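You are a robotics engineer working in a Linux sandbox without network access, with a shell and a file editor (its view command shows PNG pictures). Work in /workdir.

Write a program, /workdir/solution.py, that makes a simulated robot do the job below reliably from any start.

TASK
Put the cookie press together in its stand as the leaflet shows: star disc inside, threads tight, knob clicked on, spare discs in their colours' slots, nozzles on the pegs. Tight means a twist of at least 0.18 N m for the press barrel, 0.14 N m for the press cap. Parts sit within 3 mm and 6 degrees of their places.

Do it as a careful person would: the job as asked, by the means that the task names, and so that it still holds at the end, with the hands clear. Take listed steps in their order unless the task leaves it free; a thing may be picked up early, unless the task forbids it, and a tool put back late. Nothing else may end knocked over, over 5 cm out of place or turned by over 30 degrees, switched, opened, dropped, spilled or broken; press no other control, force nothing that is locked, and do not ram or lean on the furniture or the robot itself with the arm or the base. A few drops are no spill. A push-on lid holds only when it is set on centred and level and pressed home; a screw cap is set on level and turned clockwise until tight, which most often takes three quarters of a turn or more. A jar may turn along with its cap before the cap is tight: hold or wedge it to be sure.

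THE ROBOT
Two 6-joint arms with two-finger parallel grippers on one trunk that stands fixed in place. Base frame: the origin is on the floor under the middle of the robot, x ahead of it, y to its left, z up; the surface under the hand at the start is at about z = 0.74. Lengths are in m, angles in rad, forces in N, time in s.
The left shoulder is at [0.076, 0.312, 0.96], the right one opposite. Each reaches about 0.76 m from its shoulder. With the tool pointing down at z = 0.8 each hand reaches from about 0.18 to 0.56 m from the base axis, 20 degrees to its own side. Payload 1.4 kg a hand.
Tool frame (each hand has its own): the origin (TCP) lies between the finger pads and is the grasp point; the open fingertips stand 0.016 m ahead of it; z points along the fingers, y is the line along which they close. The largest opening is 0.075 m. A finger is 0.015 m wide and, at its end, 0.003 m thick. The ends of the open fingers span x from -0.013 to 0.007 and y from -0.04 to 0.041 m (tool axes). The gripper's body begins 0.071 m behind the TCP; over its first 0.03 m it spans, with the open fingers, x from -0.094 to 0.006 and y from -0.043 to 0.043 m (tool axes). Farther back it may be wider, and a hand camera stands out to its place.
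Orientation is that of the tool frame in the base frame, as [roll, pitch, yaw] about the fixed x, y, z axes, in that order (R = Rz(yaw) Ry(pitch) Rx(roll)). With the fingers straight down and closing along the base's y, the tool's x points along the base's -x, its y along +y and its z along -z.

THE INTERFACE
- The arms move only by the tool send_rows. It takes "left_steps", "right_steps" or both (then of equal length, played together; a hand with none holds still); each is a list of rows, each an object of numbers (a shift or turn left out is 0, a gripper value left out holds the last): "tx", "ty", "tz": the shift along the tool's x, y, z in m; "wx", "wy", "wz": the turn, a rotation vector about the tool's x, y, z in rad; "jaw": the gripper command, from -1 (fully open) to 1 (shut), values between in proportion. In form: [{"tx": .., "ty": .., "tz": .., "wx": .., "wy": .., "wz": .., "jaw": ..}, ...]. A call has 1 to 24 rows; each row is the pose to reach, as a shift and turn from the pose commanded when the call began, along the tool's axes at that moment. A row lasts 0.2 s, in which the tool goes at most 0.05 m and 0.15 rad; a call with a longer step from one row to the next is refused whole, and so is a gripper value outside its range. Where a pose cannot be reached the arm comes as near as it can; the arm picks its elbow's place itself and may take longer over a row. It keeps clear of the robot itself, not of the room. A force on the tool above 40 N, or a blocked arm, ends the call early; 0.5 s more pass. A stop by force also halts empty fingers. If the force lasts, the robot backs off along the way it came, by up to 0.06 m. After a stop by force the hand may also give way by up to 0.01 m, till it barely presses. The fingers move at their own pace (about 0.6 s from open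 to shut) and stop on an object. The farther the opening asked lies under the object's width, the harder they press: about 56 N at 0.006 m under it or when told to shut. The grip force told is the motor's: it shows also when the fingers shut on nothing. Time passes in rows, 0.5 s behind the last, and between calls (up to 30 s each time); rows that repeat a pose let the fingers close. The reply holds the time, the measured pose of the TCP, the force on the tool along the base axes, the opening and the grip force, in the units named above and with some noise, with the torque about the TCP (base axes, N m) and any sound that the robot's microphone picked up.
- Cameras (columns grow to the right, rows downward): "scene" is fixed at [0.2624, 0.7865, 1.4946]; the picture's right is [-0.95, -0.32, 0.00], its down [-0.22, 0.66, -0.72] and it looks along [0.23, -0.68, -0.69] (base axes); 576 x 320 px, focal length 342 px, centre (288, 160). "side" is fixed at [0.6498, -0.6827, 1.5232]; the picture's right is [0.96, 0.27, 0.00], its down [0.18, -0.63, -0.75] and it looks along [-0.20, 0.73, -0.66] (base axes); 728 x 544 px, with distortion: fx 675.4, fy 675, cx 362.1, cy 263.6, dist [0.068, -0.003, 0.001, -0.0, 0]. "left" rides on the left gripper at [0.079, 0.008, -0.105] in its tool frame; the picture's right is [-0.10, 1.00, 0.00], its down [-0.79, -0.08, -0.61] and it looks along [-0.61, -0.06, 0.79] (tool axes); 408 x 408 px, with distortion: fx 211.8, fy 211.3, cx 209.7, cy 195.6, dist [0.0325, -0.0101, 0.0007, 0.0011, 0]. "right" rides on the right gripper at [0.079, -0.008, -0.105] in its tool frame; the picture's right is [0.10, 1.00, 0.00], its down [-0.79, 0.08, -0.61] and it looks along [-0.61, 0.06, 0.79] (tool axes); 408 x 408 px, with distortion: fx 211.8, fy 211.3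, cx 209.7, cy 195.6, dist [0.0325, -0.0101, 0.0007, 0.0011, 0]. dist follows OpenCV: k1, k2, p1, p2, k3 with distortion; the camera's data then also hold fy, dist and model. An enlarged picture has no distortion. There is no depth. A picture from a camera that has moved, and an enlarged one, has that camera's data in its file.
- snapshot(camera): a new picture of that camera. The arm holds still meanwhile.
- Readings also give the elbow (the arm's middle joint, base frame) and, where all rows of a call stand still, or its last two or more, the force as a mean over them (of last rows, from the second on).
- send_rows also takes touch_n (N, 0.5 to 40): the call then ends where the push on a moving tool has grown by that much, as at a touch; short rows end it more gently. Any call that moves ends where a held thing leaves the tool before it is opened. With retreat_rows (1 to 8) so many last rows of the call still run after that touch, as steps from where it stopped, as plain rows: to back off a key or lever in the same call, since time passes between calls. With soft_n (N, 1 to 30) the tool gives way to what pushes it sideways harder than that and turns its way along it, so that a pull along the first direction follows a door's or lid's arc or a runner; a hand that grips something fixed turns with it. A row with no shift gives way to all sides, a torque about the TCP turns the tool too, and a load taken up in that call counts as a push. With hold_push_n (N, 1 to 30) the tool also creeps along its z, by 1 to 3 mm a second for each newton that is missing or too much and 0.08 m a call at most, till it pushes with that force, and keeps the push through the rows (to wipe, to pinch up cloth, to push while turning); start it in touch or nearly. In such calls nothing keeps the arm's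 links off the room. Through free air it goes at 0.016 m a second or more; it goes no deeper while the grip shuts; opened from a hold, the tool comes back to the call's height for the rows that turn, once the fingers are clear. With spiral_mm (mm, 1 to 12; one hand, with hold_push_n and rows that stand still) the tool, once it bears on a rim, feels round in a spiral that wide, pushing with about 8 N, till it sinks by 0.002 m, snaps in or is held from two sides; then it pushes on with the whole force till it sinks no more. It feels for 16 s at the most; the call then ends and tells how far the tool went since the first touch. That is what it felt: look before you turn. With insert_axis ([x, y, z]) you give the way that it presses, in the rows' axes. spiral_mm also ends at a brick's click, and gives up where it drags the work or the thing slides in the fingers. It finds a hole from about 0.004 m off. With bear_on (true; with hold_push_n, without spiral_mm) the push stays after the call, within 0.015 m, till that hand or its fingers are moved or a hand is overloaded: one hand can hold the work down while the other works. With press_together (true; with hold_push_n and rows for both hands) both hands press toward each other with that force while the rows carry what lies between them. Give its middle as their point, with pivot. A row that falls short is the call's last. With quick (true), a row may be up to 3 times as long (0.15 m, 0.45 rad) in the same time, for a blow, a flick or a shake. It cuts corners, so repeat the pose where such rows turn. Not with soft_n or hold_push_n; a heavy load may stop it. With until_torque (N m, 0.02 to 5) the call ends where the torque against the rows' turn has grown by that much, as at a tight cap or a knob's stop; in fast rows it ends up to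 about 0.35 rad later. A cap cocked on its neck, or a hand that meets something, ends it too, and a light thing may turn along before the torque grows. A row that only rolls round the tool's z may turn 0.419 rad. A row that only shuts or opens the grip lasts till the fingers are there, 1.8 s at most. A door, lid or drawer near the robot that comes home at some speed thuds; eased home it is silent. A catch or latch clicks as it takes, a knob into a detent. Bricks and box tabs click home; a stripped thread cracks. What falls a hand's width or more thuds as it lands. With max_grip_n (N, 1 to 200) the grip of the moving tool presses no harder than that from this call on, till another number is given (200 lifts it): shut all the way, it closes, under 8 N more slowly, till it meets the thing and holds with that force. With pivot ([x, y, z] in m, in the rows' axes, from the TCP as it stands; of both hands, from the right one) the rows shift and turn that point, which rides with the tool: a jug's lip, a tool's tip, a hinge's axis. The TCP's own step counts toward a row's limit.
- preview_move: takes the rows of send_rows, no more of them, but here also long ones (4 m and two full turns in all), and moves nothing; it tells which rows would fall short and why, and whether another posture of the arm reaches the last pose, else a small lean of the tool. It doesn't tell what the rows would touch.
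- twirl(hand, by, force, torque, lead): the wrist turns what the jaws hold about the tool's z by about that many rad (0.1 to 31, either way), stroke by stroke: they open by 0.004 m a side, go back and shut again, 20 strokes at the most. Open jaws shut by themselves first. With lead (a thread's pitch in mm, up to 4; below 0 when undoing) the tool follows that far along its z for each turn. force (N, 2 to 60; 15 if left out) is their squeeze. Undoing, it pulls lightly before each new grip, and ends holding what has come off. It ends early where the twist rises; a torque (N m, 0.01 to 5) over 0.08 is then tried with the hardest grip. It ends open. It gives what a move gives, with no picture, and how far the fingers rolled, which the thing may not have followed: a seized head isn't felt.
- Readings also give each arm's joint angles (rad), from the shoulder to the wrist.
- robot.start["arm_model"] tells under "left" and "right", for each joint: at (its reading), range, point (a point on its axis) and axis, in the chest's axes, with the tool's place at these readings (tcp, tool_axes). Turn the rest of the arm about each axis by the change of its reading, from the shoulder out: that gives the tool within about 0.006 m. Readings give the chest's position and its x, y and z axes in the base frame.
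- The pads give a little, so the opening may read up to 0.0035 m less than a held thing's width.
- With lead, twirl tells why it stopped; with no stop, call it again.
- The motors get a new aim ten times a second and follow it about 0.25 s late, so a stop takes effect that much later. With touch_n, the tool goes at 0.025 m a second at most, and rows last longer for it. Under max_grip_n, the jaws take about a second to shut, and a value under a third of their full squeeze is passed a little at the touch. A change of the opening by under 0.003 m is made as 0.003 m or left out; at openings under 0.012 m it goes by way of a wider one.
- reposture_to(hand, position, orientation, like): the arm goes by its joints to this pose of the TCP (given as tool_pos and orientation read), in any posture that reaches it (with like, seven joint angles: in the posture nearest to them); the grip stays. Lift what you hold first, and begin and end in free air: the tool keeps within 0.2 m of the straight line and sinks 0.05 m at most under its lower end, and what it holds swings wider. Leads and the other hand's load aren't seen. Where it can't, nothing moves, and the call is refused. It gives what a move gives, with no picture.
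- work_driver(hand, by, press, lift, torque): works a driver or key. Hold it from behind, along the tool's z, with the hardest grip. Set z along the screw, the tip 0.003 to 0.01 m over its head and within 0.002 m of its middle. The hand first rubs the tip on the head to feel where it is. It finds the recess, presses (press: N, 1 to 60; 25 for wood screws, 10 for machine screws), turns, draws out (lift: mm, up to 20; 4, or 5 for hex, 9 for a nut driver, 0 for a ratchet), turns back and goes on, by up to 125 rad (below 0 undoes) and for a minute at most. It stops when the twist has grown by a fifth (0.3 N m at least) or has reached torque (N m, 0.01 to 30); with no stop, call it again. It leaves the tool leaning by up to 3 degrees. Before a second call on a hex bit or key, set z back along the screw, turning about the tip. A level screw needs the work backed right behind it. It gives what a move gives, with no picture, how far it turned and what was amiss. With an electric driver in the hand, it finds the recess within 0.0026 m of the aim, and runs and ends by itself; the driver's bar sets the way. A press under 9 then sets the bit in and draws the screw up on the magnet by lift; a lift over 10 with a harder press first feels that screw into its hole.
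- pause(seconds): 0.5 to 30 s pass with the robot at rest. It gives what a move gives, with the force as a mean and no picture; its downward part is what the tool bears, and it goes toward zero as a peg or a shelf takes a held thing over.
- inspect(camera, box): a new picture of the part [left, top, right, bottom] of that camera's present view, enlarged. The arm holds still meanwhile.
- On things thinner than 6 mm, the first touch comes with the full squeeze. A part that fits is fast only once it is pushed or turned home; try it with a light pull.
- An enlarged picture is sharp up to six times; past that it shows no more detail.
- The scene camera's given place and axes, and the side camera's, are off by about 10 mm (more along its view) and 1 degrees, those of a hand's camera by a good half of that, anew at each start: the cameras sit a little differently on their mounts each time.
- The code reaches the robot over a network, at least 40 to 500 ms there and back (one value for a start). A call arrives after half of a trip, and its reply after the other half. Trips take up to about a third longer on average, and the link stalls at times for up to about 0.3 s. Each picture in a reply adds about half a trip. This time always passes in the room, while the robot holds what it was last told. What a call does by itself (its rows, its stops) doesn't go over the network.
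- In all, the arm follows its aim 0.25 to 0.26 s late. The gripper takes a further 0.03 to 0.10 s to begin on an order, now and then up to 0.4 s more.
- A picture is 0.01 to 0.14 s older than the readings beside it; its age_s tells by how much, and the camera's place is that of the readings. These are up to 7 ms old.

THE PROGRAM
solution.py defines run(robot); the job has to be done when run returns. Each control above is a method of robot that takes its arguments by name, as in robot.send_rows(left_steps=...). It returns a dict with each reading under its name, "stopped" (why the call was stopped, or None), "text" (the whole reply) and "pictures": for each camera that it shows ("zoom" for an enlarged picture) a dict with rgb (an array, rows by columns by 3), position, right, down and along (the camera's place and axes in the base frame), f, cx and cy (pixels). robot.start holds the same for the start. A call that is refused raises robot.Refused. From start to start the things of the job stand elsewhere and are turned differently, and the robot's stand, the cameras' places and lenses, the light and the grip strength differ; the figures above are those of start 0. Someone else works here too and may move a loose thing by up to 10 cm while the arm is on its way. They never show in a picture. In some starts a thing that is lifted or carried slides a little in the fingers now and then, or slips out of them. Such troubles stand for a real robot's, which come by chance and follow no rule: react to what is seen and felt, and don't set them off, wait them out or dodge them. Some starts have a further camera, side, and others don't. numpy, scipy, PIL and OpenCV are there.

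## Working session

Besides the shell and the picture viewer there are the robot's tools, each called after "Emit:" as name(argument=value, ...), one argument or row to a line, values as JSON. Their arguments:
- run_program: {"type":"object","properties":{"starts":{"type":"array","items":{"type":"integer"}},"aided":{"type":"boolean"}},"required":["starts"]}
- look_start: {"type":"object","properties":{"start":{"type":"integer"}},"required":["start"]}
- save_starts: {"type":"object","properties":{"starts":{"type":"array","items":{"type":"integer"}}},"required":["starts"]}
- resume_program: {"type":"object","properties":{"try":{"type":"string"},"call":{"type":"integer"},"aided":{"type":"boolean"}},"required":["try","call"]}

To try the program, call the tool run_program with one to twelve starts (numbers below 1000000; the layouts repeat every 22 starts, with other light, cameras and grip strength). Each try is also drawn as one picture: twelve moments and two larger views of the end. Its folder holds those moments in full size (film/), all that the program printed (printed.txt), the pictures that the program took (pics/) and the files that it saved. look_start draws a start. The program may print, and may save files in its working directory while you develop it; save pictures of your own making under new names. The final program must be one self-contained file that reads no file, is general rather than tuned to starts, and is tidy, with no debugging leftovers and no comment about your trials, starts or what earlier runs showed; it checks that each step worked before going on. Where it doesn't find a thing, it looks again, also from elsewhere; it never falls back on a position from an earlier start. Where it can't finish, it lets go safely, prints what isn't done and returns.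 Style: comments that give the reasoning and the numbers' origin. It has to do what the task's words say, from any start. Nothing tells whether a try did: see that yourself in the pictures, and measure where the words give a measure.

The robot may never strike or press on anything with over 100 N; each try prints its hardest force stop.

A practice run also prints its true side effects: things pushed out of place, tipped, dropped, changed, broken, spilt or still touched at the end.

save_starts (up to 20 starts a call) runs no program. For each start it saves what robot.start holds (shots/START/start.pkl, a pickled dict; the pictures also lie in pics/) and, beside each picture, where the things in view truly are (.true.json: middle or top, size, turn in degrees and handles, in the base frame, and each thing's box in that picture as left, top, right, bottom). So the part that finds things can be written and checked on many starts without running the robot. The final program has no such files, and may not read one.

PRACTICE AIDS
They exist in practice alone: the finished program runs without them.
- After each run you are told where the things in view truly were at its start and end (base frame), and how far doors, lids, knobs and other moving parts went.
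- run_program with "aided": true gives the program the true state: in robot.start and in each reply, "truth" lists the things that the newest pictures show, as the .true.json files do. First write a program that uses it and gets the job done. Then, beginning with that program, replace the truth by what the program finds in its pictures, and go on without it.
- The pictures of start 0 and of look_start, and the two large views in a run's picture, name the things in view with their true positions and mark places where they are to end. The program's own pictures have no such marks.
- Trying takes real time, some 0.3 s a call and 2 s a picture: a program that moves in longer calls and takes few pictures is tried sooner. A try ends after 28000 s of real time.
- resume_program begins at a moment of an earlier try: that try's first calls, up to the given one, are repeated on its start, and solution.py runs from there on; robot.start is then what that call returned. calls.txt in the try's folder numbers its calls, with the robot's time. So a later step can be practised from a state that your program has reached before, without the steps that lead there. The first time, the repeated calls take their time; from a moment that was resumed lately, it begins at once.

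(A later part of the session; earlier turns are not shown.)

```bash
cd /workdir; cat src/30_arm.py
```

```text
# --------------------------------------------------------------------------
# The arms.
# --------------------------------------------------------------------------

JOINTS = [0, 1, 3, 4, 5, 6]  # the readings hold a dummy third joint
# Link lengths as in robot.start["arm_model"], with the arm stretched ahead.
SHOULDER, UPPER_ARM, FOREARM, WRIST = 0.02, 0.264, (0.245, 0.06), 0.0741
FLANGE = shift(0.1662, 0, -0.044) @ ry(np.pi / 2)
STIFFNESS = np.array([80.0, 80, 80, 10, 10, 10])  # N m/rad: force read per lag
# How far friction keeps each moving joint behind its aim: as a rule, and at most.
FRICTION = np.array([0.11, 0.62, 0.45, 0.27, 0.2, 0.2]) * DEG
MOST_FRICTION = np.array([0.45, 1.2, 1.1, 0.9, 0.7, 0.7]) * DEG
FLEX = 0.4 * MM  # m/N by which a pressing hand is read lower than it is
OPEN, EMPTY = 0.075, 0.5 * MM  # the widest opening, and less than a held disc reads
PADS, TIPS = 10 * MM * UP, 16 * MM * UP  # where the fingers touch a part, and end, in the tool's frame
STANDOFF = shift(z=-40 * MM)  # a hand comes and goes along its fingers
# Postures that hold a camera 0.4 m over the table's near edge, looking ahead and down.
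# At the outer one an arm is out of the other's way.
INNER_LOOKOUT, OUTER_LOOKOUT = np.radians([(34, 0, 84, 81, 102, 50), (-29, -5, 88, 80, 75, -36)])


def finger_shape(side):
    """A finger about its pad: a 12 mm tip that widens backward and thickens."""
    sections = [(16, -7, 0, 2.5), (-12, -34, 0, 7), (-40, -62, 1, 19), (-54, -96, 2, 27), (-78, -96, 2, 30)]
    rings = [[(x, side * y, z) for x in (6.5, back) for y in (inner, outer)]
             for z, back, inner, outer in sections]
    return Shape([Solid(a + b) for a, b in zip(rings, rings[1:])])


def finger_outline(width):
    """Both fingers' silhouette as the hand's own camera sees it."""
    corners = np.array([(6, 24, -50), (6, 6.5, -12), (6, 2, 16), (6, 0, 16), (-6, 0, 16), (-45, 1, -24)])
    rows = []
    for side in (-1, 1):
        line = (corners + (0, width / MM / 2, 0)) * (1, side, 1)
        for a, b, count in zip(line, line[1:], (10, 14, 4, 8, 16)):
            points = strew(a, b, np.linalg.norm(b - a) / count)
            rows.append(edge_rows(points, unit(b - a), np.eye(3)[0], np.eye(3)[0]))
    return Shape([prism(rectangle(1, 1), 0, 1)], rows)


FINGERS = {side: finger_shape(side) for side in (-1, 1)}
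PALM = Shape([prism(rectangle(102, 92, -45), -96, -68), turned([(31, -205), (31, -96)], x=-44),
              prism(rectangle(24, 36, -85), -115, -96),
              prism(rectangle(90, 26, 30), -127, -114),  # the camera's stalk
              Solid([(85 + x, y, -115 + z) for x, z in polygon(21, 8) for y in (-23, 23)])])
WRIST_MOTOR = Shape([turned([(34, 30), (34, 100)], x=74), prism(rectangle(80, 76, 5), -36, 75)])
FOREARM_TUBE = Shape([Solid([(x, y, z + dz) for x, z in ((-30, 0), (60, 60), (245, 60))
                             for y, dz in polygon(38, 8)])])
UPPER_TUBE = Shape([turned([(45, 0), (45, 300)])])


def hand_at(tool, width):
    return [*(Thing("finger", FINGERS[side], tool @ shift(y=side * width / 2)) for side in (-1, 1)),
            Thing("palm", PALM, tool)]


class Kinematics:
    """Where a hand truly is, given its joint readings.

    The readings are off by a shift and turn of the arm's foot, an offset in
    each joint and the links' sag; the camera sits a little off on its mount.
    `errors` holds all these; they are fitted to sightings of the stand.
    """

    DOUBT = np.r_[spread(15, 15, 0.5, 0.5), np.array([1.5, 2, 2, 4, 4, 5]) * DEG,
                  np.full(4, 0.6 * DEG), spread(0.4, 0.4, 0.5, 0.5)]

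    def __init__(self, model, chest):
        self.mount = np.eye(4)  # the camera in the tool's frame
        self.foot = shift(*model["point"][0][:2]) @ shift(*chest)
        self.sense = np.sign(model["axis"][0][2])  # the arms mirror each other
        self.limits = np.array(model["range"])[JOINTS]
        self.set_errors(np.zeros(len(self.DOUBT)))

    def set_errors(self, errors):
        self.errors = errors
        self.skew = nudge(np.eye(4), errors[16:])
        self.trim(np.eye(4))

    def trim(self, correction):
        """Correct what the model leaves unexplained, for postures near the present one."""
        self.base = correction @ nudge(self.foot, self.errors[:6]) @ inverse(self.foot)

    def chain(self, q):
        """Frames of the upper arm, forearm, wrist and tool, as they are read."""
        q = np.moveaxis(q, -1, 0)
        upper = self.foot @ rz(self.sense * q[0]) @ shift(SHOULDER) @ ry(q[1])
        fore = upper @ shift(z=UPPER_ARM) @ ry(q[2] - np.pi / 2)
        wrist = fore @ shift(FOREARM[0], 0, FOREARM[1]) @ ry(q[3])
        tool = wrist @ shift(WRIST) @ rz(self.sense * (np.pi / 2 - q[4])) @ rx(self.sense * q[5]) @ FLANGE
        return upper, fore, wrist, tool

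    def unchain(self, tool):
        """The readings, elbow up, at which the tool is read at a pose, or NaN."""
        hand = inverse(self.foot) @ tool @ inverse(FLANGE)
        x, y, z = np.moveaxis(hand[..., :3, 3], -1, 0)
        slew = np.arctan2(y, x)
        hand = rz(-slew) @ hand
        pitch = np.arctan2(-hand[..., 2, 0], hand[..., 0, 0])
        out, up = np.hypot(x, y) - SHOULDER - WRIST * np.cos(pitch), z + WRIST * np.sin(pitch)
        forearm = np.hypot(*FOREARM)
        cosine = (out ** 2 + up ** 2 - UPPER_ARM ** 2 - forearm ** 2) / (2 * UPPER_ARM * forearm)
        bend = np.arccos(np.where(np.abs(cosine) < 1, cosine, np.nan))
        shoulder = np.arctan2(out, up) - np.arctan2(forearm * np.sin(bend), UPPER_ARM + forearm * np.cos(bend))
        elbow = bend + np.arctan2(FOREARM[1], FOREARM[0])
        return np.stack([self.sense * slew, shoulder, elbow, pitch - shoulder - elbow + np.pi / 2,
                         np.pi / 2 - self.sense * np.arcsin(hand[..., 1, 0].clip(-1, 1)),
                         self.sense * np.arctan2(-hand[..., 1, 2], hand[..., 1, 1])], axis=-1)

    def joint_errors(self, q):
        """Offsets, and sag in proportion to the weight's lever about each joint."""
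        fore = q[..., 1] + q[..., 2] - np.pi / 2
        pitch = fore + q[..., 3]
        hand = np.cos(pitch) * (0.6 + 0.4 * np.sin(q[..., 4]))
        elbow = 0.78 * np.cos(fore - 0.24) + 0.22 * hand
        shoulder = np.sin(q[..., 1]) + 0.7 * elbow
        sideways = np.sin(pitch) * np.cos(q[..., 4])
        levers = np.stack([0 * hand, shoulder - 1, elbow - 0.8, hand - 0.4, sideways, 0 * hand], axis=-1)
        return self.errors[6:12] + levers * np.r_[0, self.errors[12:16], 0]

    def links(self, q):
        return [self.base @ frame for frame in self.chain(q + self.joint_errors(q))]

    def tool(self, q):
        return self.links(q)[-1]

    def camera(self, q):
        return self.tool(q) @ self.skew @ self.mount

    def solve(self, tool):
        """The readings at which the tool truly has a pose, or NaN."""
        true = q = self.unchain(inverse(self.base) @ tool)
        for _ in range(3):
            q = true - self.joint_errors(q)
        return q

    def slack(self, q):
        """Angle left to the nearest joint limit or to a stretched elbow."""
        room = np.minimum(q - self.limits[:, 0], self.limits[:, 1] - q).min(-1)
        # At 0.6 rad the elbow has a centimetre of reach left, and the arm begins to
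        # follow its aim badly. The wrist locks at its fifth joint's ends.
        room = np.minimum(room, np.minimum(0.8 * (q[..., 2] - 0.6), 1.3 - np.abs(q[..., 4] - np.pi / 2)))
        return np.nan_to_num(room, nan=-1.0)

    def reaches(self, q):
        """Whether the arm comes near enough to a posture that was not planned with slack."""
        return self.slack(q) > -0.05

    def jacobian(self, q, point=(0, 0, 0), as_read=False):
        postures = q + np.vstack([np.zeros(6), 1e-5 * np.eye(6)])
        poses = (self.chain(postures)[-1] if as_read else self.tool(postures)) @ shift(*point)
        return step_between(poses[0], poses[1:]).T * 1e5


def leading(path):
    """The aims that take the joints along a path, against their friction."""
    return path[1:] + (np.diff(path, axis=0) / (0.07 * DEG)).clip(-1, 1) * FRICTION


def camera_pose(picture):
    pose = shift(*picture["position"])
    pose[:3, :3] = Rotation.from_matrix(np.c_[picture["right"], picture["down"], picture["along"]]).as_matrix()
    return pose


class Arm:
    """One arm: its readings, its moves and its camera."""

    def __init__(self, robot, side, readings):
        self.robot, self.side, self.readings = robot, side, readings
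        self.picture = robot.start["pictures"][side]
        self.model = Kinematics(robot.start["arm_model"][side], readings["chest position"])
        self.given_mount = inverse(self.model.chain(self.q)[-1]) @ camera_pose(self.picture)
        self.model.mount = self.given_mount
        self.aim = self.q  # the joint angles last commanded
        self.aim_known = False
        self.lag = np.zeros(6)  # where each joint stands within its friction's slack
        self.held = None  # a Thing, its pose in the tool's frame
        self.sounds = ""

    def reading(self, name):
        return np.array(self.readings[f"{self.side}_{name}"], float)

    def call(self, control, **arguments):
        reply = getattr(self.robot, control)(**arguments)
        self.readings.update(reply)
        self.sounds += reply["text"].partition("heard:")[2]
        return reply

    @property
    def q(self):
        """Joint angles; the tool's position is read more finely than they are."""
        coarse = self.reading("joint angles")[JOINTS]
        rates = self.model.jacobian(coarse, as_read=True)[:3]
        miss = self.reading("tool_pos") - self.model.chain(coarse)[-1][:3, 3]
        return coarse + rates.T @ np.linalg.solve(rates @ rates.T + 0.03 * np.eye(3), miss)

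    @property
    def tool(self):
        return self.model.tool(self.q)

    @property
    def width(self):
        return float(self.reading("gripper_width"))

    @property
    def load(self):
        """The held part, in the base frame."""
        return self.held.at(self.tool @ self.held.pose)

    def body(self, q=None, width=None):
        """The arm's links as things, the fingers first."""
        upper, fore, wrist, tool = self.model.links(self.q if q is None else q)
        return [*hand_at(tool, self.width if width is None else width), Thing("wrist", WRIST_MOTOR, wrist),
                Thing("forearm", FOREARM_TUBE, fore), Thing("upper arm", UPPER_TUBE, upper)]

    def clearance(self, postures, width, obstacles, held=None):
        """Room about the arm in each posture, beyond what its shapes may be off by."""
        upper, fore, wrist, tool = self.model.links(postures)
        groups = [(tool, FINGERS[side], shift(y=side * width / 2), 0) for side in (-1, 1)]
        groups += [(tool, PALM, np.eye(4), 3 * MM), (wrist, WRIST_MOTOR, np.eye(4), 8 * MM),
                   (fore, FOREARM_TUBE, np.eye(4), 8 * MM)]
        groups += [(tool, held.shape, held.pose, 0)] if held else []
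        rooms = [room_about(shape, frames @ pose, obstacles) - allowance for frames, shape, pose, allowance in groups]
        # The robot refuses to bring a hand within 70 mm of its upper arm's axis.
        palm = carry(inverse(upper) @ tool, PALM.corners)
        palm[..., 2] -= palm[..., 2].clip(0, UPPER_ARM)
        return np.min([*rooms, np.linalg.norm(palm, axis=2).min(1) - 70 * MM], axis=0)

    def send(self, aims, width=None, **options):
        """Command one set of joint angles per row. Returns the last reply."""
        if np.isnan(aims).any():
            raise Setback(f"the {self.side} arm is stretched out")
        for first in range(0, len(aims), 24):
            batch = np.array(aims[first:first + 24])
            poses = inverse(self.model.chain(self.aim)[-1]) @ self.model.chain(batch)[-1]
            rows = [dict(zip(("tx", "ty", "tz", "wx", "wy", "wz"), step))
                    for step in step_between(np.eye(4), poses).tolist()]
            if width is not None:
                for row in rows:
                    row["jaw"] = float(np.clip(1 - 2 * width / OPEN, -1, 1))
            reply = self.call("send_rows", **{f"{self.side}_steps": rows}, **options)
            for aim in batch:
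                self.aim, self.lag = aim, (self.lag + aim - self.aim).clip(-FRICTION, FRICTION)
            if "left the tool" in reply["text"]:
                self.held = None
            if reply["stopped"] or "out of reach" in reply["text"]:
                self.aim, self.aim_known = self.q, False
                raise Setback(f"the {self.side} arm was stopped: {reply['stopped'] or 'out of reach'}")
        return reply

    def relax(self):
        """Aim outright where the arm is, so that it does not spring when the fingers open."""
        aim = self.q
        pose = self.model.chain(aim)[-1]
        with suppress(self.robot.Refused):  # as it is next to the other hand
            self.call("reposture_to", hand=self.side, position=pose[:3, 3].tolist(),
                      orientation=Rotation.from_matrix(pose[:3, :3]).as_euler("xyz").tolist(),
                      like=np.insert(aim, 2, 0).tolist())
            self.aim, self.aim_known, self.lag = aim, True, np.zeros(6)

    def pin_aim(self):
        """Rows count from the commanded pose, which is not told after a stop."""
        if not self.aim_known:
            self.relax()

    def paced(self, corners, stride):
        """Rows along a joint path, none longer than `stride` (or 3 rad per metre of it)."""
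        if np.isnan(corners).any():
            return corners
        fine = np.vstack([corners[:1], *(np.linspace(a, b, 21)[1:] for a, b in zip(corners, corners[1:]))])
        tools = self.model.chain(fine)[-1]
        steps = step_between(tools[:-1], tools[1:])
        lengths = np.max([np.linalg.norm(steps[:, :3], axis=1), np.linalg.norm(steps[:, 3:], axis=1) / 3,
                          np.abs(np.diff(fine, axis=0)).max(1) / 4], axis=0)
        run = np.r_[0, np.cumsum(lengths + 1e-9)]
        # The soft arm swings after a sudden stop, so the last rows get shorter.
        strides = [min(stride, 4 * MM)]
        while sum(strides) < run[-1]:
            strides.insert(0, min(stride, 2.5 * strides[0]))
        marks = np.cumsum(strides) * run[-1] / sum(strides)
        return np.stack([np.interp(marks, run, joint) for joint in fine.T], axis=1)

    def follow(self, corners, stride, width=None):
        """Run along a joint path through free air."""
        self.pin_aim()
        self.send(self.paced(np.vstack([self.aim, leading(corners)]), stride), width)
        if self.aim[2] < 0.8:  # with a nearly straight elbow, the arm swings on for over a second
            self.send([self.aim] * 6)

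    def joint_rates(self):
        """How the joints' aims change with a commanded shift."""
        return np.linalg.inv(self.model.jacobian(self.aim, as_read=True))[:, :3]

    def send_shifts(self, shifts, **options):
        """Command shifts from the present aim, and no turn.

        Commands are resolved to about half a degree, so that any turn jolts
        the joints by millimetres; a plain shift is good to half a millimetre.
        """
        return self.send(self.model.unchain(shift(*np.transpose(shifts)) @ self.model.chain(self.aim)[-1]), **options)

    def glide(self, offset, point, stride=8 * MM, **options):
        """Move a point of the hand along a straight line."""
        self.pin_aim()
        rates, joint_rates = self.model.jacobian(self.q, point)[:3], self.joint_rates()
        count = int(1.5 * np.linalg.norm(offset) / stride) + 1
        line = np.outer(1 - (1 - np.arange(1, count + 1) / count) ** 1.5, offset)
        shifts = line.copy()
        for _ in range(60):  # grow the commands till they have taken up the friction's slack
            lag = self.lag + shifts @ joint_rates.T
            shifts += 0.5 * (line - (lag - lag.clip(-FRICTION, FRICTION)) @ rates.T)
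        return self.send_shifts(line + 0.8 * (shifts - line), **options)  # better short than past

    def withdraw(self):
        """Draw the hand back along its fingers, as far as the arm reaches that way."""
        ways = np.outer((1, 0.75, 0.5, 0.25), rotate(self.tool, STANDOFF[:3, 3]))
        self.glide(ways[self.model.reaches(self.model.solve(shift(*ways.T) @ self.tool)).argmax()], PADS)

    def miss(self, goal, point):
        """The way from a point of the hand to where it is at a goal pose."""
        return carry(goal, point) - carry(self.tool, point)

    def held_back(self, point):
        """How far something other than the joints' friction keeps a point from its aim."""
        # Commands are rounded to millimetres, which are degrees to a nearly straight elbow.
        outward = unit(self.model.links(self.q)[2][:3, 3] - self.model.foot[:3, 3])
        leads = self.aim - self.q + np.outer([0, -0.5, 0.5, -1, 1], self.joint_rates() @ outward * MM)
        excess = leads - leads.clip(-MOST_FRICTION, MOST_FRICTION)
        return self.model.jacobian(self.q, point)[:3] @ excess[dot(excess, excess).argmin()]

    def creep(self, goal, point, way, stride=3 * MM, across=1.5 * MM):
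        """Bring a point of the hand to a goal along a line, unless it meets something.

        The friction varies too much to be foreseen, so this goes in short
        steps, each of which mends the last. Returns the distance left.
        """
        nearest, idle = np.inf, 0
        while idle < 6:
            miss, held_back = self.miss(goal, point), self.held_back(point)
            left = miss @ way
            aside = miss - left * way
            off = np.linalg.norm(aside)
            distance = np.hypot(max(left, 0), off)
            nearest, idle = (distance, 0) if distance < nearest - 0.6 * MM else (nearest, idle + 1)
            note("  creep", round(left / MM, 1), aside / MM, held_back / MM)
            if held_back @ way > (3 * MM if idle else 9 * MM) or left < 1 * MM and off < across:
                break
            ahead = min(max(left, 0), max(left / 2, 3 * MM), stride * np.clip(1.5 - off / stride, 0, 1))
            sideways = 0.7 * unit(aside) * max(off - across / 4, 0)  # all of it would overshoot
            self.glide((ahead + held_back @ way) * way + sideways - held_back, point)
        return self.miss(goal, point) @ way

    def strain(self, q, push, point):
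        """How far ahead to aim the joints, which are springs, to press a point down."""
        return self.model.jacobian(q, point)[2] * -push / STIFFNESS

    def grip(self, squeeze):
        self.send([self.aim], 0.0, max_grip_n=squeeze)
        self.send([self.aim] * 2)

    def release(self, opening):
        self.send([self.aim], opening, max_grip_n=200)
        self.held = None

    def field(self):
        """What the camera would show now; for its geometry only."""
        return View(self.picture, self.model.camera(self.q))

    def look(self, points=None, margin=0.0, box=None, others=()):
        """An enlarged picture about some points, or of a box of pixels."""
        whole = self.field()
        if box is None:
            pixels = whole.project(points).clip(0, whole.size)
            half = np.ptp(pixels, axis=0).max() / 2 + margin * whole.scale(points.mean(0))
            half = np.clip(half, whole.size[0] / 10, whole.size[0] / 2.2)
            middle = ((pixels.min(0) + pixels.max(0)) / 2).clip(half, whole.size - half)
            box = np.r_[middle - half, middle + half].clip(0, whole.size[0])
        picture = self.robot.inspect(camera=self.side, box=[float(edge) for edge in box])["pictures"]["zoom"]
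        # The picture has the finest reading of the hand's turn, but its place has an offset of its own.
        pose = camera_pose(picture) @ inverse(self.given_mount)
        pose[:3, 3] = self.reading("tool_pos")
        self.readings[f"{self.side}_joint angles"] = np.insert(self.model.unchain(pose), 2, 0)
        return View(picture, self.model.camera(self.q), [*self.body()[:2], self.palm_front(), *others])

    def panorama(self, others):
        """The half of the picture that the fingers leave free, from eight enlarged tiles."""
        size = len(self.picture["rgb"])
        tile = 0.28 * size
        tiles = [self.look(box=(x, y, x + tile, y + tile), others=others)
                 for y in (0, 0.85 * tile) for x in np.linspace(0, 0.999 * size - tile, 4)]
        return stitch(tiles)

    def palm_front(self):
        return Thing("palm", Shape(PALM.solids[:2]), self.tool)
```

```bash
cd /workdir; cat src/80_job.py
```

```text
# --------------------------------------------------------------------------
# The job.
# --------------------------------------------------------------------------

@dataclass
class Seat:
    pose: np.ndarray  # in the stand's frame
    entry: float  # mm above where it is let go, at which a part is clear of what it goes into
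    guided: float  # mm above there from which it is guided, and is pressed instead of steered
    guides: tuple = ()  # the parts that it meets on its way in
    push: float = LIGHT
    landmark: str = None  # the highest part that stands fast by then
    snaps: bool = False
    sink: float = 0  # mm that it sinks after it is let go
    twist: float = 0  # N m, from the task
    wrench: list = None  # the grips to screw it by
    leeway: float = 1  # times the task's 3 mm and 6 degrees, by which it may seem to be off

    @property
    def rise(self):
        """How far above its place the hand must be able to hold the part."""
        return self.entry * MM + 0.02

    def most_push(self, left):
        """A snap fit goes freely up to its catch; held up higher, it has missed and would glance off."""
        return LIGHT if self.snaps and left > (self.guided + 2) * MM else self.push


# In the order of the leaflet's steps. A slot does not centre its disc, so the cameras'
# error is taken off its leeway; the knob sways with its rod, and its click vouches for it.
SEATS = {
    **{f"{colour} disc": Seat(on_edge(SLOT_X, y, DECK), 14, 2, leeway=0.8)
       for colour, y in zip(("red", "blue", "green"), SLOT_YS)},
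    **{name: Seat(shift(x * MM, y * MM, DECK * MM), 13, 4) for name, (x, y) in zip(NOZZLES, PEGS)},
    "ring": Seat(shift(z=DECK * MM), 8, 2),
    # The ring has no room for fingers beside the disc, so that is let go just over its mouth.
    "star disc": Seat(shift(z=21 * MM), 0, 0, ("ring",), push=0, sink=24.5),
    "barrel": Seat(shift(z=23 * MM), 9, 2, ("ring",), landmark="ring", sink=6.5, twist=0.18,
                   wrench=side_grips(48, 72, 6, 0, (-90, 90))),
    "plunger": Seat(shift(z=23.3 * MM), 85, 81, ("barrel",), FIRM, "barrel"),
    "cap": Seat(shift(z=96 * MM), 35, 3, ("plunger", "barrel"), landmark="barrel", sink=5.5, twist=0.14,
                wrench=side_grips(58, 9, 9, 0, (-90, 90))),
    "knob": Seat(shift(z=124 * MM), 13, 5, ("plunger",), FIRM, "cap", snaps=True, leeway=1.5),
}
SPARES, PRESS = [*SEATS][:3], [*SEATS][6:]  # each part of the press goes onto the one before
# Parts that are hardly to be seen once another is on.
ENCLOSED = {"ring": "barrel", "star disc": "barrel", "plunger": "barrel", "barrel": "cap"}
PATIENCE = 6  # setbacks with one part before it is given up


class Job:
    def __init__(self, robot):
        self.troubles = Setback, robot.Refused, ValueError  # the last where there is nothing to choose from
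        self.bench = Bench(robot)
        self.calibration = Calibration(self.bench)
        self.survey = Survey(self.bench)
        self.planner = Planner(self.bench)
        self.eyes = Eyes(self.bench)
        self.hands = Hands(self.bench, self.planner, self.eyes)
        self.done, self.setbacks, self.drags = set(), Counter(), Counter()
        self.arrow = 0  # how clearly the barrel's arrow was read
        self.report = {}  # the last measurements of what the task gives a measure for

    def seat(self, name, above=0.0):
        pose = shift(z=above * MM) @ self.bench.things["stand"].pose @ SEATS[name].pose
        return Thing(name, KINDS[name].shape, pose)

    def offset(self, name):
        """How far a part is from its seat, in millimetres and degrees."""
        return KINDS[name].offset(self.seat(name), self.bench.things[name]) / spread(1, 1, 1, 1)

    def sits(self, name, across, above, tilt):
        """Whether a part is at its seat, within so many millimetres and degrees."""
        if name not in self.bench.things:
            return False
        step = self.offset(name)
        return np.hypot(*step[:2]) < across and -5 < step[2] < above and np.linalg.norm(step[3:]) < tilt

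    def sits_right(self, name, above=2.5):
        return self.sits(name, 3 * SEATS[name].leeway, above * max(SEATS[name].leeway, 1), 6 * SEATS[name].leeway)

    def examine(self, name):
        thing = self.eyes.examine(name, SEATS[name].landmark)
        distance, angle = np.linalg.norm(self.offset(name).reshape(2, 3), axis=1)
        self.report[name] = f"{distance:.1f} mm {angle:.0f} deg"
        return thing

    def take_stock(self):
        """Find the things, and see whether what was done still holds."""
        things = self.bench.things
        self.calibration.run()
        self.survey.look_round()
        things.update({name: self.seat(name) for name in self.done})
        if not self.bench.loads():  # a held part hides too much
            things.pop("towel", None)
            for name in KINDS:
                if not (name in self.done and self.sits(ENCLOSED.get(name), 6, 12, 15)):
                    self.survey.find_part(name, self.seat(name).pose)
                if name in self.done and self.sits(name, 5, 5, 15):
                    things[name] = self.seat(name)
                elif name in self.done:
                    self.done.remove(name)
                    if name in PRESS and self.done & {*PRESS[2:]}:
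                        self.setbacks[name] = PATIENCE  # screwed parts cannot be taken one by one
            self.survey.find_towel()
            self.arrow = 0
            if "barrel" in things and "barrel" not in self.done:
                others = self.bench.around("barrel")
                self.heed_arrow(sum(arrow_sense(view, things["barrel"], others) for view in self.survey.views))
        self.bench.explored, self.survey.views = True, []

    def heed_arrow(self, sense):
        """The barrel's ends look alike; only its printed arrow tells which is to be up."""
        self.arrow = abs(sense)
        if sense < 0:
            self.bench.things["barrel"] = upended(self.bench.things["barrel"])

    def seek_arrow(self, arm):
        """Look from both sides where the barrel lies; in the hand, look at what was underneath."""
        if arm:
            self.hands.show_barrel(arm)
            self.arrow = 1
        for sign in (1, -1):
            if not self.arrow:
                barrel = self.bench.things["barrel"]
                self.bench.park_both()
                self.heed_arrow(self.eyes.arrow_from(barrel, sign * unit(np.cross(barrel.axis, UP))))

    def make_way(self, thing, target):
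        """Move the loose part that keeps the hands from another, or else drag that one."""
        things = self.bench.things
        loose = [things[name] for name in KINDS if name in {*things} - {thing.name, *self.done} and KINDS[name].steady]
        for blocker in loose:
            if np.linalg.norm(blocker.middle - thing.middle) < 0.22:  # the length of a hand
                del things[blocker.name]
                steps = self.planner.plan(thing, target, SEATS[thing.name].rise, 0)
                things[blocker.name] = blocker
                if steps:
                    on_end = [tilt for tilt in KINDS[blocker.name].steady if tilt % 180 == 0]  # or it may roll off
                    hold = self.planner.best_hold(blocker, self.planner.stops(blocker.name, on_end))
                    note("blocker", blocker.name, show(hold))
                    self.hands.take(hold, blocker)
                    return self.hands.put_aside(hold.arm)
        self.hands.rake(thing)
        self.drags[thing.name] += 1
        self.setbacks[thing.name] -= self.drags[thing.name] <= PATIENCE  # a drag is progress, for a while
        raise Setback(f"the {thing.name} had to be dragged")

    def bring(self, target):
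        """Get a part into a hand in which it can go to its target. Returns that arm."""
        for _ in range(8):
            arm = self.bench.holder()
            if not arm and target.name not in self.bench.things:
                raise Setback(f"the {target.name} is not to be seen")
            if target.name == "barrel" and not self.arrow:
                self.seek_arrow(arm)
            start = hold_of(arm) if arm else self.bench.things[target.name]
            whim = 0.3 * max(self.setbacks[target.name] - 1, 0)
            steps = self.planner.plan(start, target, SEATS[target.name].rise, whim)
            note("plan", target.name, len(steps), *map(show, steps))
            if not steps and arm:
                break
            if not steps:
                self.make_way(start, target)
            elif steps[0] is target:
                return arm
            elif not arm:
                self.hands.take(steps[0], start)
            elif isinstance(steps[0], Hold):
                self.hands.pass_over(start, steps[0])
            else:
                self.hands.set_down(arm, steps[0])
        raise Setback(f"no way to get the {target.name} to its place")

    def insert(self, name):
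        seat = SEATS[name]
        goal = self.seat(name, seat.sink)
        if name == "star disc" and self.sits(name, 8, 12, 40):  # caught in the ring, where no fingers get round it
            self.done.remove("ring")
            del self.bench.things[name]
            self.hands.empty(self.bench.things["ring"])
            self.fit("ring")
            raise Setback(f"the {name} had to be tipped out")
        if seat.push == FIRM and self.sits(name, 20, seat.guided + 2, 20):
            # A push fit that has begun to take must not be lifted: the press would come along.
            hold = self.planner.best_hold(self.examine(name), [goal])
            self.hands.seize(hold, self.bench.things[name])
            arm = hold.arm
            tool = displaced(arm.load, KINDS[name].offset(arm.load, goal)).pose @ inverse(arm.held.pose)
            point = arm.held.pose[:3, 3]
        else:
            arm = self.bring(goal)
            tool, point = self.hands.line_up(arm, goal, seat, [self.seat(guide) for guide in seat.guides])
        if seat.push == FIRM:
            try:
                home = self.hands.lower(arm, tool, point, seat)
            finally:
                if "snap" in arm.sounds or seat.most_push(np.linalg.norm(arm.miss(tool, point))) == FIRM:
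                    self.hands.let_go(arm)
            if seat.snaps and not home:
                raise Setback(f"the {name} does not click")
        elif seat.push:
            if not self.hands.lower(arm, tool, point, seat):
                self.eyes.check_load(arm, self.eyes.watching(arm.load))
                if arm.load.middle[2] > goal.middle[2] + 3 * MM:
                    raise Setback(f"the {name} does not go in")
            if name in SPARES:
                self.hands.centre(arm, goal)
            else:
                self.hands.let_go(arm)
        else:
            arm.release(arm.width + PLAY)
            arm.withdraw()
            self.bench.things[name] = self.seat(name)

    def fit(self, name):
        """Do a part's step of the leaflet, going on from wherever that has got to."""
        seat = SEATS[name]
        loose = seat.sink * (seat.twist > 0) + 2.5
        if self.sits(name, 6, loose + 4, 15):
            self.examine(name)
        if seat.snaps or not self.sits_right(name, loose):
            self.insert(name)
            self.examine(name)
        note("INSERTED", name, KINDS[name].offset(self.seat(name), self.bench.things[name]) / spread(1, 1, 1, 1), tr(name, "stand"))
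        if seat.twist and self.sits(name, 4, loose, 6):
            twist = self.hands.screw(self.seat(name, seat.sink / 2), seat.wrench, seat.twist)
            self.report[f"{name}'s twist"] = f"{twist:.2f} N m"
            self.bench.things[name] = self.seat(name)
            self.examine(name)
            note("SCREWED", name, KINDS[name].offset(self.seat(name), self.bench.things[name]) / spread(1, 1, 1, 1), tr(name, "stand"))
        if not self.sits_right(name):
            raise Setback(f"the {name} does not sit right")
        self.bench.things[name] = self.seat(name)
        self.done.add(name)

    def check_spares(self):
        """A touch or a jolt can set a disc rolling, by less than a panorama shows."""
        for name in SPARES:
            self.examine(name)
            note("SPARE", name, KINDS[name].offset(self.seat(name), self.bench.things[name]) / spread(1, 1, 1, 1))
            if not self.sits_right(name):
                print(f"Setback: the {name} has shifted")
                self.done.remove(name)
                self.setbacks[name] += 1

    def back_off(self):
        """Get the hands clear after a setback. Every second time, start afresh with a held part."""
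        for arm in self.bench.arms:
            if arm.width < EMPTY:
                arm.held = None
        for arm in sorted(self.bench.arms, key=lambda arm: arm.held is not None):
            with suppress(*self.troubles):
                if len(self.bench.loads()) == 2:
                    self.hands.let_go(arm)
                elif arm.clearance(arm.q[None], arm.width, self.bench.obstacles(arm), arm.held) < 0.015:
                    arm.glide(LIFT * UP if arm.held else rotate(arm.tool, STANDOFF[:3, 3]), PADS)
                if arm.held:
                    count = self.setbacks[arm.held.name]
                    if count == PATIENCE or count in (2, 4) and KINDS[arm.held.name].steady:
                        self.hands.put_aside(arm)

    def pending(self):
        """The steps that are left and can be tried; a part that is in a hand goes first."""
        names = [name for name in SEATS if name not in self.done and self.setbacks[name] < PATIENCE]
        names = [name for name in names if name not in PRESS or self.done >= {*PRESS[:PRESS.index(name)]}]
        held = [load.name for load in self.bench.loads()]
        return [name for name in names if name in held or not held]

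    def run(self):
        """Take stock and do what is left, till a fresh look shows that nothing is left."""
        while self.setbacks["survey"] < PATIENCE:
            step = "survey"
            try:
                self.take_stock()
                if not self.pending():
                    break
                while self.pending():
                    step = self.pending()[0]
                    note(checkpoint(self, step))
                    self.fit(step)
                    if step in (*SPARES, "knob") and self.done >= {*SPARES}:
                        self.check_spares()
                self.setbacks[step] += 1
            except self.troubles as trouble:
                print(f"Setback: {trouble}")
                note("SETBACK", step, trouble, traceback.extract_tb(trouble.__traceback__)[-4:])
                self.setbacks[step] += 1
                self.back_off()
        for arm in self.bench.arms * 2:
            with suppress(*self.troubles):
                if arm.held:
                    self.hands.put_aside(arm)
                self.bench.park(arm)
        print("As last measured:", ", ".join(f"{name} {measure}" for name, measure in self.report.items()))
        missing = [name for name in SEATS if name not in self.done]
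        print(f"Not done: {', '.join(missing)}" if missing else "The cookie press is put together.")


def run(robot):
    Job(robot).run()
```

```bash
cd /workdir; cat src/70_hands.py; cat dev/util.py
```

```text
# --------------------------------------------------------------------------
# Handling: taking, passing, lowering, pressing and screwing.
# --------------------------------------------------------------------------

LIGHT, FIRM = 4, 34  # N to seat a loose part, and at most for a push fit (they take up to 25)


def hold_of(arm):
    return Hold(arm, Grip(inverse(arm.held.pose), arm.width))


class Hands:
    def __init__(self, bench, planner, eyes):
        self.bench, self.planner, self.eyes = bench, planner, eyes

    def close_on(self, hold, thing, tool):
        """Come up to a part, see where it is, and shut the fingers on it."""
        arm, grip, kind = hold.arm, hold.grip, KINDS[thing.name]
        self.bench.approach(arm, tool @ STANDOFF, grip.opening)
        for short, stride, doubt in ((25 * MM, 8 * MM, spread(5, 2.5, 2, 5)), (0, 4 * MM, spread(1.5, 1.5, 1, 1))):
            seen = displaced(thing, kind.offset(thing, self.eyes.spot([arm], thing, doubt, 12 * MM)))
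            thing, tool = seen, seen.pose @ inverse(thing.pose) @ tool
            postures = arm.model.solve(np.array([tool @ STANDOFF, tool]))
            if not arm.model.reaches(postures).all():
                raise Setback(f"the {thing.name} is beyond the {arm.side} hand's reach")
            if np.linalg.norm(step_between(arm.tool, tool)[3:]) > 2.5 * DEG:
                arm.follow(np.array([arm.q, postures[0]]), 0.015)
            if arm.creep(tool @ shift(z=-short), PADS, tool[:3, 2], stride) > 4 * MM:
                raise Setback(f"the fingers met something at the {thing.name}")
        if grip.bears:
            tool = shift(z=-HOVER) @ tool
            arm.creep(shift(z=-10 * MM) @ tool, TIPS, -UP)
            arm.send([arm.aim + arm.strain(arm.q, LIGHT, TIPS)])
        arm.grip(kind.squeeze)
        note("gripped", arm.width, grip.width, arm.reading("gripper_force"))
        if not max(grip.width - 4.5 * MM, EMPTY) < arm.width < grip.width + 2.5 * MM:
            arm.release(grip.opening)
            raise Setback(f"the fingers missed the {thing.name}")
        arm.held = thing.at(inverse(tool) @ thing.pose)

    def seize(self, hold, thing):
        self.bench.park(self.bench.other(hold.arm))
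        hold.arm.model.trim(np.eye(4))
        try:
            self.close_on(hold, thing, hold.arm.model.tool(self.planner.stance(hold, thing)[0]))
        except Setback:
            self.planner.failures[hold.arm, hold.grip] += 1
            raise
        del self.bench.things[thing.name]

    def take(self, hold, thing):
        self.seize(hold, thing)
        hold.arm.glide(LIFT * UP, PADS)
        self.eyes.check_load(hold.arm)

    def let_go(self, arm):
        """Open the fingers a little and draw them back."""
        arm.relax()
        if arm.held and not self.bench.other(arm).held:
            self.bench.things[arm.held.name] = arm.load
        arm.release(min(arm.width + PLAY, OPEN))
        arm.withdraw()

    def pass_over(self, giver, taker):
        self.bench.park(taker.arm)
        postures = self.planner.meeting(giver.arm.held.name, giver, taker)
        self.bench.go(giver.arm, postures[0])
        grip = inverse(giver.arm.model.tool(postures[0]) @ giver.arm.held.pose) @ taker.arm.model.tool(postures[1])
        self.eyes.check_load(giver.arm)
        self.close_on(taker, giver.arm.load, giver.arm.load.pose @ grip)
        self.let_go(giver.arm)
        self.bench.park(giver.arm)
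        self.eyes.check_load(taker.arm)

    def set_down(self, arm, target):
        self.bench.park(self.bench.other(arm))
        tool = arm.model.tool(self.planner.stance(hold_of(arm), target)[0])
        self.bench.approach(arm, shift(z=0.02) @ tool)
        arm.creep(shift(z=-6 * MM) @ tool, PADS, -UP)
        self.let_go(arm)

    def put_aside(self, arm):
        """Set the held part down on a bare spot, in a steady way if the grip allows it."""
        for tilt in (*KINDS[arm.held.name].steady, *range(0, 181, 30)):
            stops = self.planner.stops(arm.held.name, [tilt])
            costs = [self.planner.stance(hold_of(arm), stop)[1] for stop in stops]
            if np.isfinite(costs).any():
                return self.set_down(arm, stops[np.argmin(costs)])
        raise Setback(f"no place to put the {arm.held.name} down")

    def empty(self, ring):
        """Take the ring and tip it out, low over a bare spot."""
        stops = [stop.at(shift(z=height) @ stop.pose) for height in (0.02, 0.05, 0.09)
                 for stop in self.planner.stops(ring.name, [115])]
        hold = self.planner.best_hold(ring, stops)
        self.take(hold, ring)
        options = [self.planner.stance(hold, stop) for stop in stops]
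        note("empty", show(hold), np.array([cost for _, cost in options]))
        self.bench.go_to_any(hold.arm, [posture for posture, cost in options if np.isfinite(cost)], None)

    def rake(self, thing):
        """Drag a part under the fingertips, toward the robot and into the open."""
        arm, tool, way = self.planner.touch(thing, self.planner.way_out(thing))
        note("rake", thing.name, way / MM)
        self.bench.park(self.bench.other(arm))
        arm.model.trim(np.eye(4))
        self.bench.approach(arm, shift(z=LIFT) @ tool, 0.0)
        arm.creep(tool, TIPS, -UP, 8 * MM)
        arm.creep(shift(z=-LIFT) @ tool, TIPS, -UP)
        arm.glide(way, TIPS, 4 * MM)
        arm.glide((LIFT + HOVER) * UP, TIPS)

    def show_barrel(self, arm):
        """Show the other camera both sides of the barrel that the fingers leave free, for its arrow."""
        helper, offers = self.bench.other(arm), self.planner.offers[arm][:600]
        self.bench.park(helper)
        offers = offers[arm.clearance(offers, OPEN, self.bench.obstacles(arm), arm.held) > TRANSIT_MARGIN]
        for sign in (1, -1):
            side = sign * unit(np.cross(arm.held.axis, (0, 1, 0)))
            sides = arm.model.tool(offers)[:, :3, :3] @ side
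            self.bench.go(arm, offers[np.argmax(sides @ (0, helper.model.foot[1, 3], 0.3))])
            sense = self.eyes.arrow_from(arm.load, rotate(arm.tool, side))
            if sense:
                arm.held = arm.held if sense > 0 else upended(arm.held)
                return
        raise Setback("the barrel's arrow is not to be seen")

    def line_up(self, arm, goal, seat, guides):
        """Hold the part just over where it goes in. Returns the tool's goal and the part's leading point."""
        self.bench.park(self.bench.other(arm))
        posture, _ = self.planner.stance(hold_of(arm), goal, seat.rise)
        entry = seat.entry * MM
        self.bench.approach(arm, shift(z=entry + 0.018) @ arm.model.tool(posture))
        self.eyes.watch(self.bench.other(arm), arm.load, [arm.q, posture])
        lowest = np.r_[goal.middle[:2], goal.bottom]
        watchers = self.eyes.watching(arm.load)
        # A part that is dropped in cannot feel its way, and must be seen within its 1 mm of play.
        for attempt, near in enumerate([MM] * 4 if seat.push else np.linspace(0.65 * MM, MM, 8)):
            for watcher in watchers if attempt == 0 else [arm]:
                self.eyes.register(watcher, goal.middle, seat.landmark)
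            if attempt == 0:
                aside = self.eyes.sway(watchers, guides, lowest + entry * UP)
            self.eyes.check_load(arm, watchers)
            step = KINDS[goal.name].offset(arm.load, goal.at(shift(*aside) @ goal.pose))
            tool = displaced(arm.load, step).pose @ inverse(arm.held.pose)
            point = carry(inverse(tool), lowest + aside)
            note("askew", step / spread(1, 1, 1, 1), aside / MM, tr(goal.name))
            if np.linalg.norm(step[3:]) > (10 if attempt else 25) * DEG:
                raise Setback(f"the {goal.name} is askew in the fingers")
            righted = arm.model.solve(shift(z=entry + 0.012) @ tool)
            if np.linalg.norm(step[3:]) > (1.3 + 0.5 * attempt) * DEG and arm.model.reaches(righted):
                self.bench.go(arm, righted)
            elif attempt and np.linalg.norm(arm.miss(tool, point)[:2]) < near:
                return tool, point
            arm.creep(shift(z=entry + 3 * MM) @ tool, point, -UP, 8 * MM, 0.8 * near)
        if not seat.push:
            raise Setback(f"the {goal.name} is not over its seat")
        return tool, point

    def press(self, arm, tool, point, seat):
        """Push the part straight down from where it is, the harder the more it sticks.

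        Returns whether it got home: with a snap, or to a standstill at its goal.
        """
        steer, left = -arm.miss(tool, point)[:2], -arm.miss(tool, point)[2]
        push, stuck, aside, home = 0, 0, np.zeros(2), False
        while push <= seat.most_push(left) and left > -6 * MM and not home:
            path = arm.model.solve(shift(*steer, -arm.miss(tool, point)[2] - np.array([0, 3 * MM])) @ tool)
            arm.send(arm.paced(np.array([arm.aim, leading(path)[0] + arm.strain(path[1], push, point)]), 0.01))
            before, left, aside = left, FLEX * push - arm.miss(tool, point)[2], arm.miss(tool, PADS)[:2]
            note("  push", push, left / MM, -arm.miss(tool, PADS) / MM, steer / MM, step_between(tool, arm.tool)[3:] / DEG, arm.reading("wrist_force"))
            if not seat.snaps:
                steer += 0.6 * (aside - aside.clip(-1.5 * MM, 1.5 * MM))  # a long part buckles aside, and then jams
            stuck = stuck + 1 if before - left < 1 * MM else 0
            push += 2 if stuck else -1 if before - left > 6 * MM and push else 0
            rests = left < 2.5 * MM and stuck > 1 and np.linalg.norm(aside) < 4 * MM
            home = "snap" in arm.sounds if seat.snaps else rests or left < -4 * MM
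        eased = arm.model.solve(shift(*-aside.clip(-1.5 * MM, 1.5 * MM), left) @ tool)
        arm.send(arm.paced(np.array([arm.aim, eased]), 0.01))
        return home

    def lower(self, arm, tool, point, seat):
        """Lower the part into its seat; where it catches on a rim, feel round for the way in."""
        arm.sounds = ""
        for radius in (0, 2 * MM, 3.5 * MM):
            if radius:
                angles, radii = np.arange(25) * np.pi / 4, radius * np.sin(np.linspace(0, np.pi, 25)).clip(0) ** 0.5
                sway = shift(radii * np.cos(angles), radii * np.sin(angles), -arm.miss(tool, point)[2])
                path = arm.model.solve(sway @ tool)
                arm.send(leading(path) + arm.strain(path[0], 3, point))
            arm.creep(shift(z=min(seat.guided * MM, -arm.miss(tool, point)[2])) @ tool, point, -UP)
            if self.press(arm, tool, point, seat):
                return True
        return False

    def centre(self, arm, goal):
        """A disc rolls along its slot till it finds a rest. Shift it, turned as it rests, to the middle."""
        opening, watchers = arm.width + PLAY, self.eyes.watching(goal)
        arm.relax()
        arm.release(opening)
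        for near in np.linspace(1.3 * MM, 2.2 * MM, 7):
            disc = self.bench.things[goal.name] = self.eyes.spot(watchers, goal, spread(2.5, 2, 2, 2))
            note("rolled", (disc.middle - goal.middle) / MM)
            if np.linalg.norm((disc.middle - goal.middle)[:2]) < near:
                break
            arm.grip(KINDS[goal.name].squeeze)
            arm.glide(4 * MM * UP, PADS)
            disc = self.eyes.spot(watchers, disc.at(shift(z=3 * MM) @ disc.pose), spread(2.5, 2, 2, 2))
            arm.creep(shift(*goal.middle + MM * UP - disc.middle) @ arm.tool, PADS, -UP, across=0.8 * MM)
            arm.release(opening)
        arm.withdraw()

    def stroke(self, arm, path, limit=np.inf):
        """Turn notch by notch till the twist passes a limit. Returns the twists read."""
        twists = []
        while len(twists) < len(path) // 2 and max(twists, default=0) <= limit:
            notch = path[2 * len(twists):][:3]
            arm.send(leading(notch) + arm.strain(notch[0], 2 * np.isfinite(limit), PADS))  # 2 N make the thread take
            twists.append(arm.reading("torque")[2])
            note("  twist", twists[-1], arm.miss(arm.model.tool(notch[2]), PADS) / MM, arm.reading("wrist_force"))
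        return twists

    def screw(self, thing, grips, twist):
        """Turn a part clockwise, stroke by stroke, till it resists with a twist. Returns the twist reached."""
        arm, tools = self.planner.sweep(thing, grips)
        self.bench.park(self.bench.other(arm))
        self.bench.approach(arm, tools[0] @ STANDOFF, OPEN)
        limit, resisted = None, 0.0
        for _ in range(int(1000 * DEG / (len(tools) // 2 * NOTCH)) + 4):  # both threads take two turns
            seen = self.eyes.spot([arm], thing, spread(2, 2, 1.5, 0.1))
            path = arm.model.solve(shift(*seen.middle - thing.middle) @ tools)
            arm.creep(arm.model.tool(path[0]), PADS, tools[0, :3, 2], 8 * MM)
            if limit is None:
                # A stroke with open fingers shows what the joints' friction adds to the
                # reading. The reading is good to 0.05 N m; go twice that beyond.
                twists = self.stroke(arm, path)
                friction = np.median(twists)
                limit = friction + twist + 0.1
                note("free", np.array(twists) * 10)
            else:
                arm.grip(30)
                twists = self.stroke(arm, path, limit)
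                note("stroke", np.array(twists) * 10, limit, arm.width, fresh(arm, thing.name, "ring"))
                # A jerk may fake the stop; the true one is met again after a new grip.
                if resisted and twists[-1] > limit:
                    self.let_go(arm)
                    return max(resisted, twists[-1]) - friction
                resisted = twists[-1] if twists[-1] > limit else 0.0
                if resisted:
                    arm.relax()
                arm.release(OPEN)
            arm.follow(np.vstack([arm.q, path[:2 * len(twists):4][::-1]]), 0.04)
        raise Setback(f"the {thing.name} does not get tight")


import sys,os,glob,json,pickle,time
sys.path.insert(0,'/workdir/dev')
os.system('python3 /workdir/dev/build.py')
import lib
from lib import *
from mont import mont
from summ import truth
np.set_printoptions(precision=3,suppress=True,linewidth=200)
def picture(f):
    c={k:(np.array(v) if isinstance(v,list) else v) for k,v in json.load(open(f[:-4]+'.json')).items()}
    im=cv2.imread(f)[...,::-1]
    if 'dist' in c:
        K=np.array([[c['f'],0,c['cx']-.5],[0,c.get('fy',c['f']),c['cy']-.5],[0,0,1]]);K2=K.copy();K2[1,1]=c['f']
        m=cv2.initUndistortRectifyMap(K,c['dist'].astype(float),None,K2,im.shape[1::-1],cv2.CV_32FC1);im=cv2.remap(im,*m,cv2.INTER_CUBIC,borderMode=cv2.BORDER_REPLICATE)
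    c['rgb']=im;return c
def draw(v,things,k=2,others=(),gamma=.8,crop=None):
    im=cv2.resize((255*(v.rgb[...,::-1]/255.)**gamma).astype(np.uint8),None,fx=k,fy=k,interpolation=cv2.INTER_CUBIC)
    for t in things:
        for u in Trace(v,t,[o for o in others if o is not t]).pixels: cv2.circle(im,tuple(np.round(((u+.5)*k-.5)*16).astype(int)),int(8*k),(255,0,255),-1,cv2.LINE_AA,4)
    if crop is not None:
        u=(v.project(things[0].middle)*k).astype(int);r=int(crop*v.scale(things[0].middle)*k);im=cv2.getRectSubPix(im,(2*r,2*r),(float(u[0]),float(u[1])))
    return im
def rundir(n): return glob.glob(f'/workdir/runs/{int(n[0]):03d}_start{n[1]}' if isinstance(n,tuple) else f'/workdir/runs/{int(n):03d}_*')[0]
class Fake:
    class Refused(Exception): pass
    def __init__(s,start): s.start=start
class Run:
    def __init__(s,n):
        s.dir=rundir(n);s.__dict__.update(pickle.load(open(s.dir+'/log.pkl','rb')));s.no=int(s.dir.split('start')[-1].split('_')[0])
        s.start=(s.extra or {}).get('start',s.start);s.readings=dict(s.start);s.arms={h:Arm(Fake(s.start),h,s.readings) for h in('left','right')};s.byn={v['n']:v for v in s.views}
    def view(s,r,own=True):
        if not isinstance(r,dict): r=s.byn[r]
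        a=s.arms[r['side']];s.readings.update(r['readings'])
        if own: a.model.set_errors(r['errors']);a.model.mount=r['mount'];a.model.base=r.get('base',a.model.base)
        v=View(dict(rgb=cv2.imdecode(r['rgb'],1),f=r['f'],cx=r['c'][0],cy=r['c'][1]),a.model.camera(a.q),[*a.body()[:2],a.palm_front()]);v.rec=r;v.arm=a;return v
def offline(folder,n):
    """the job as it stood at a checkpoint"""
    src=open('/workdir/dev/hooks.py').read();ns=vars(lib);ns['pickle']=pickle;exec(src[src.index("exec(open"):],ns)
    return ns['restore'](Fake(None),folder,n)
```

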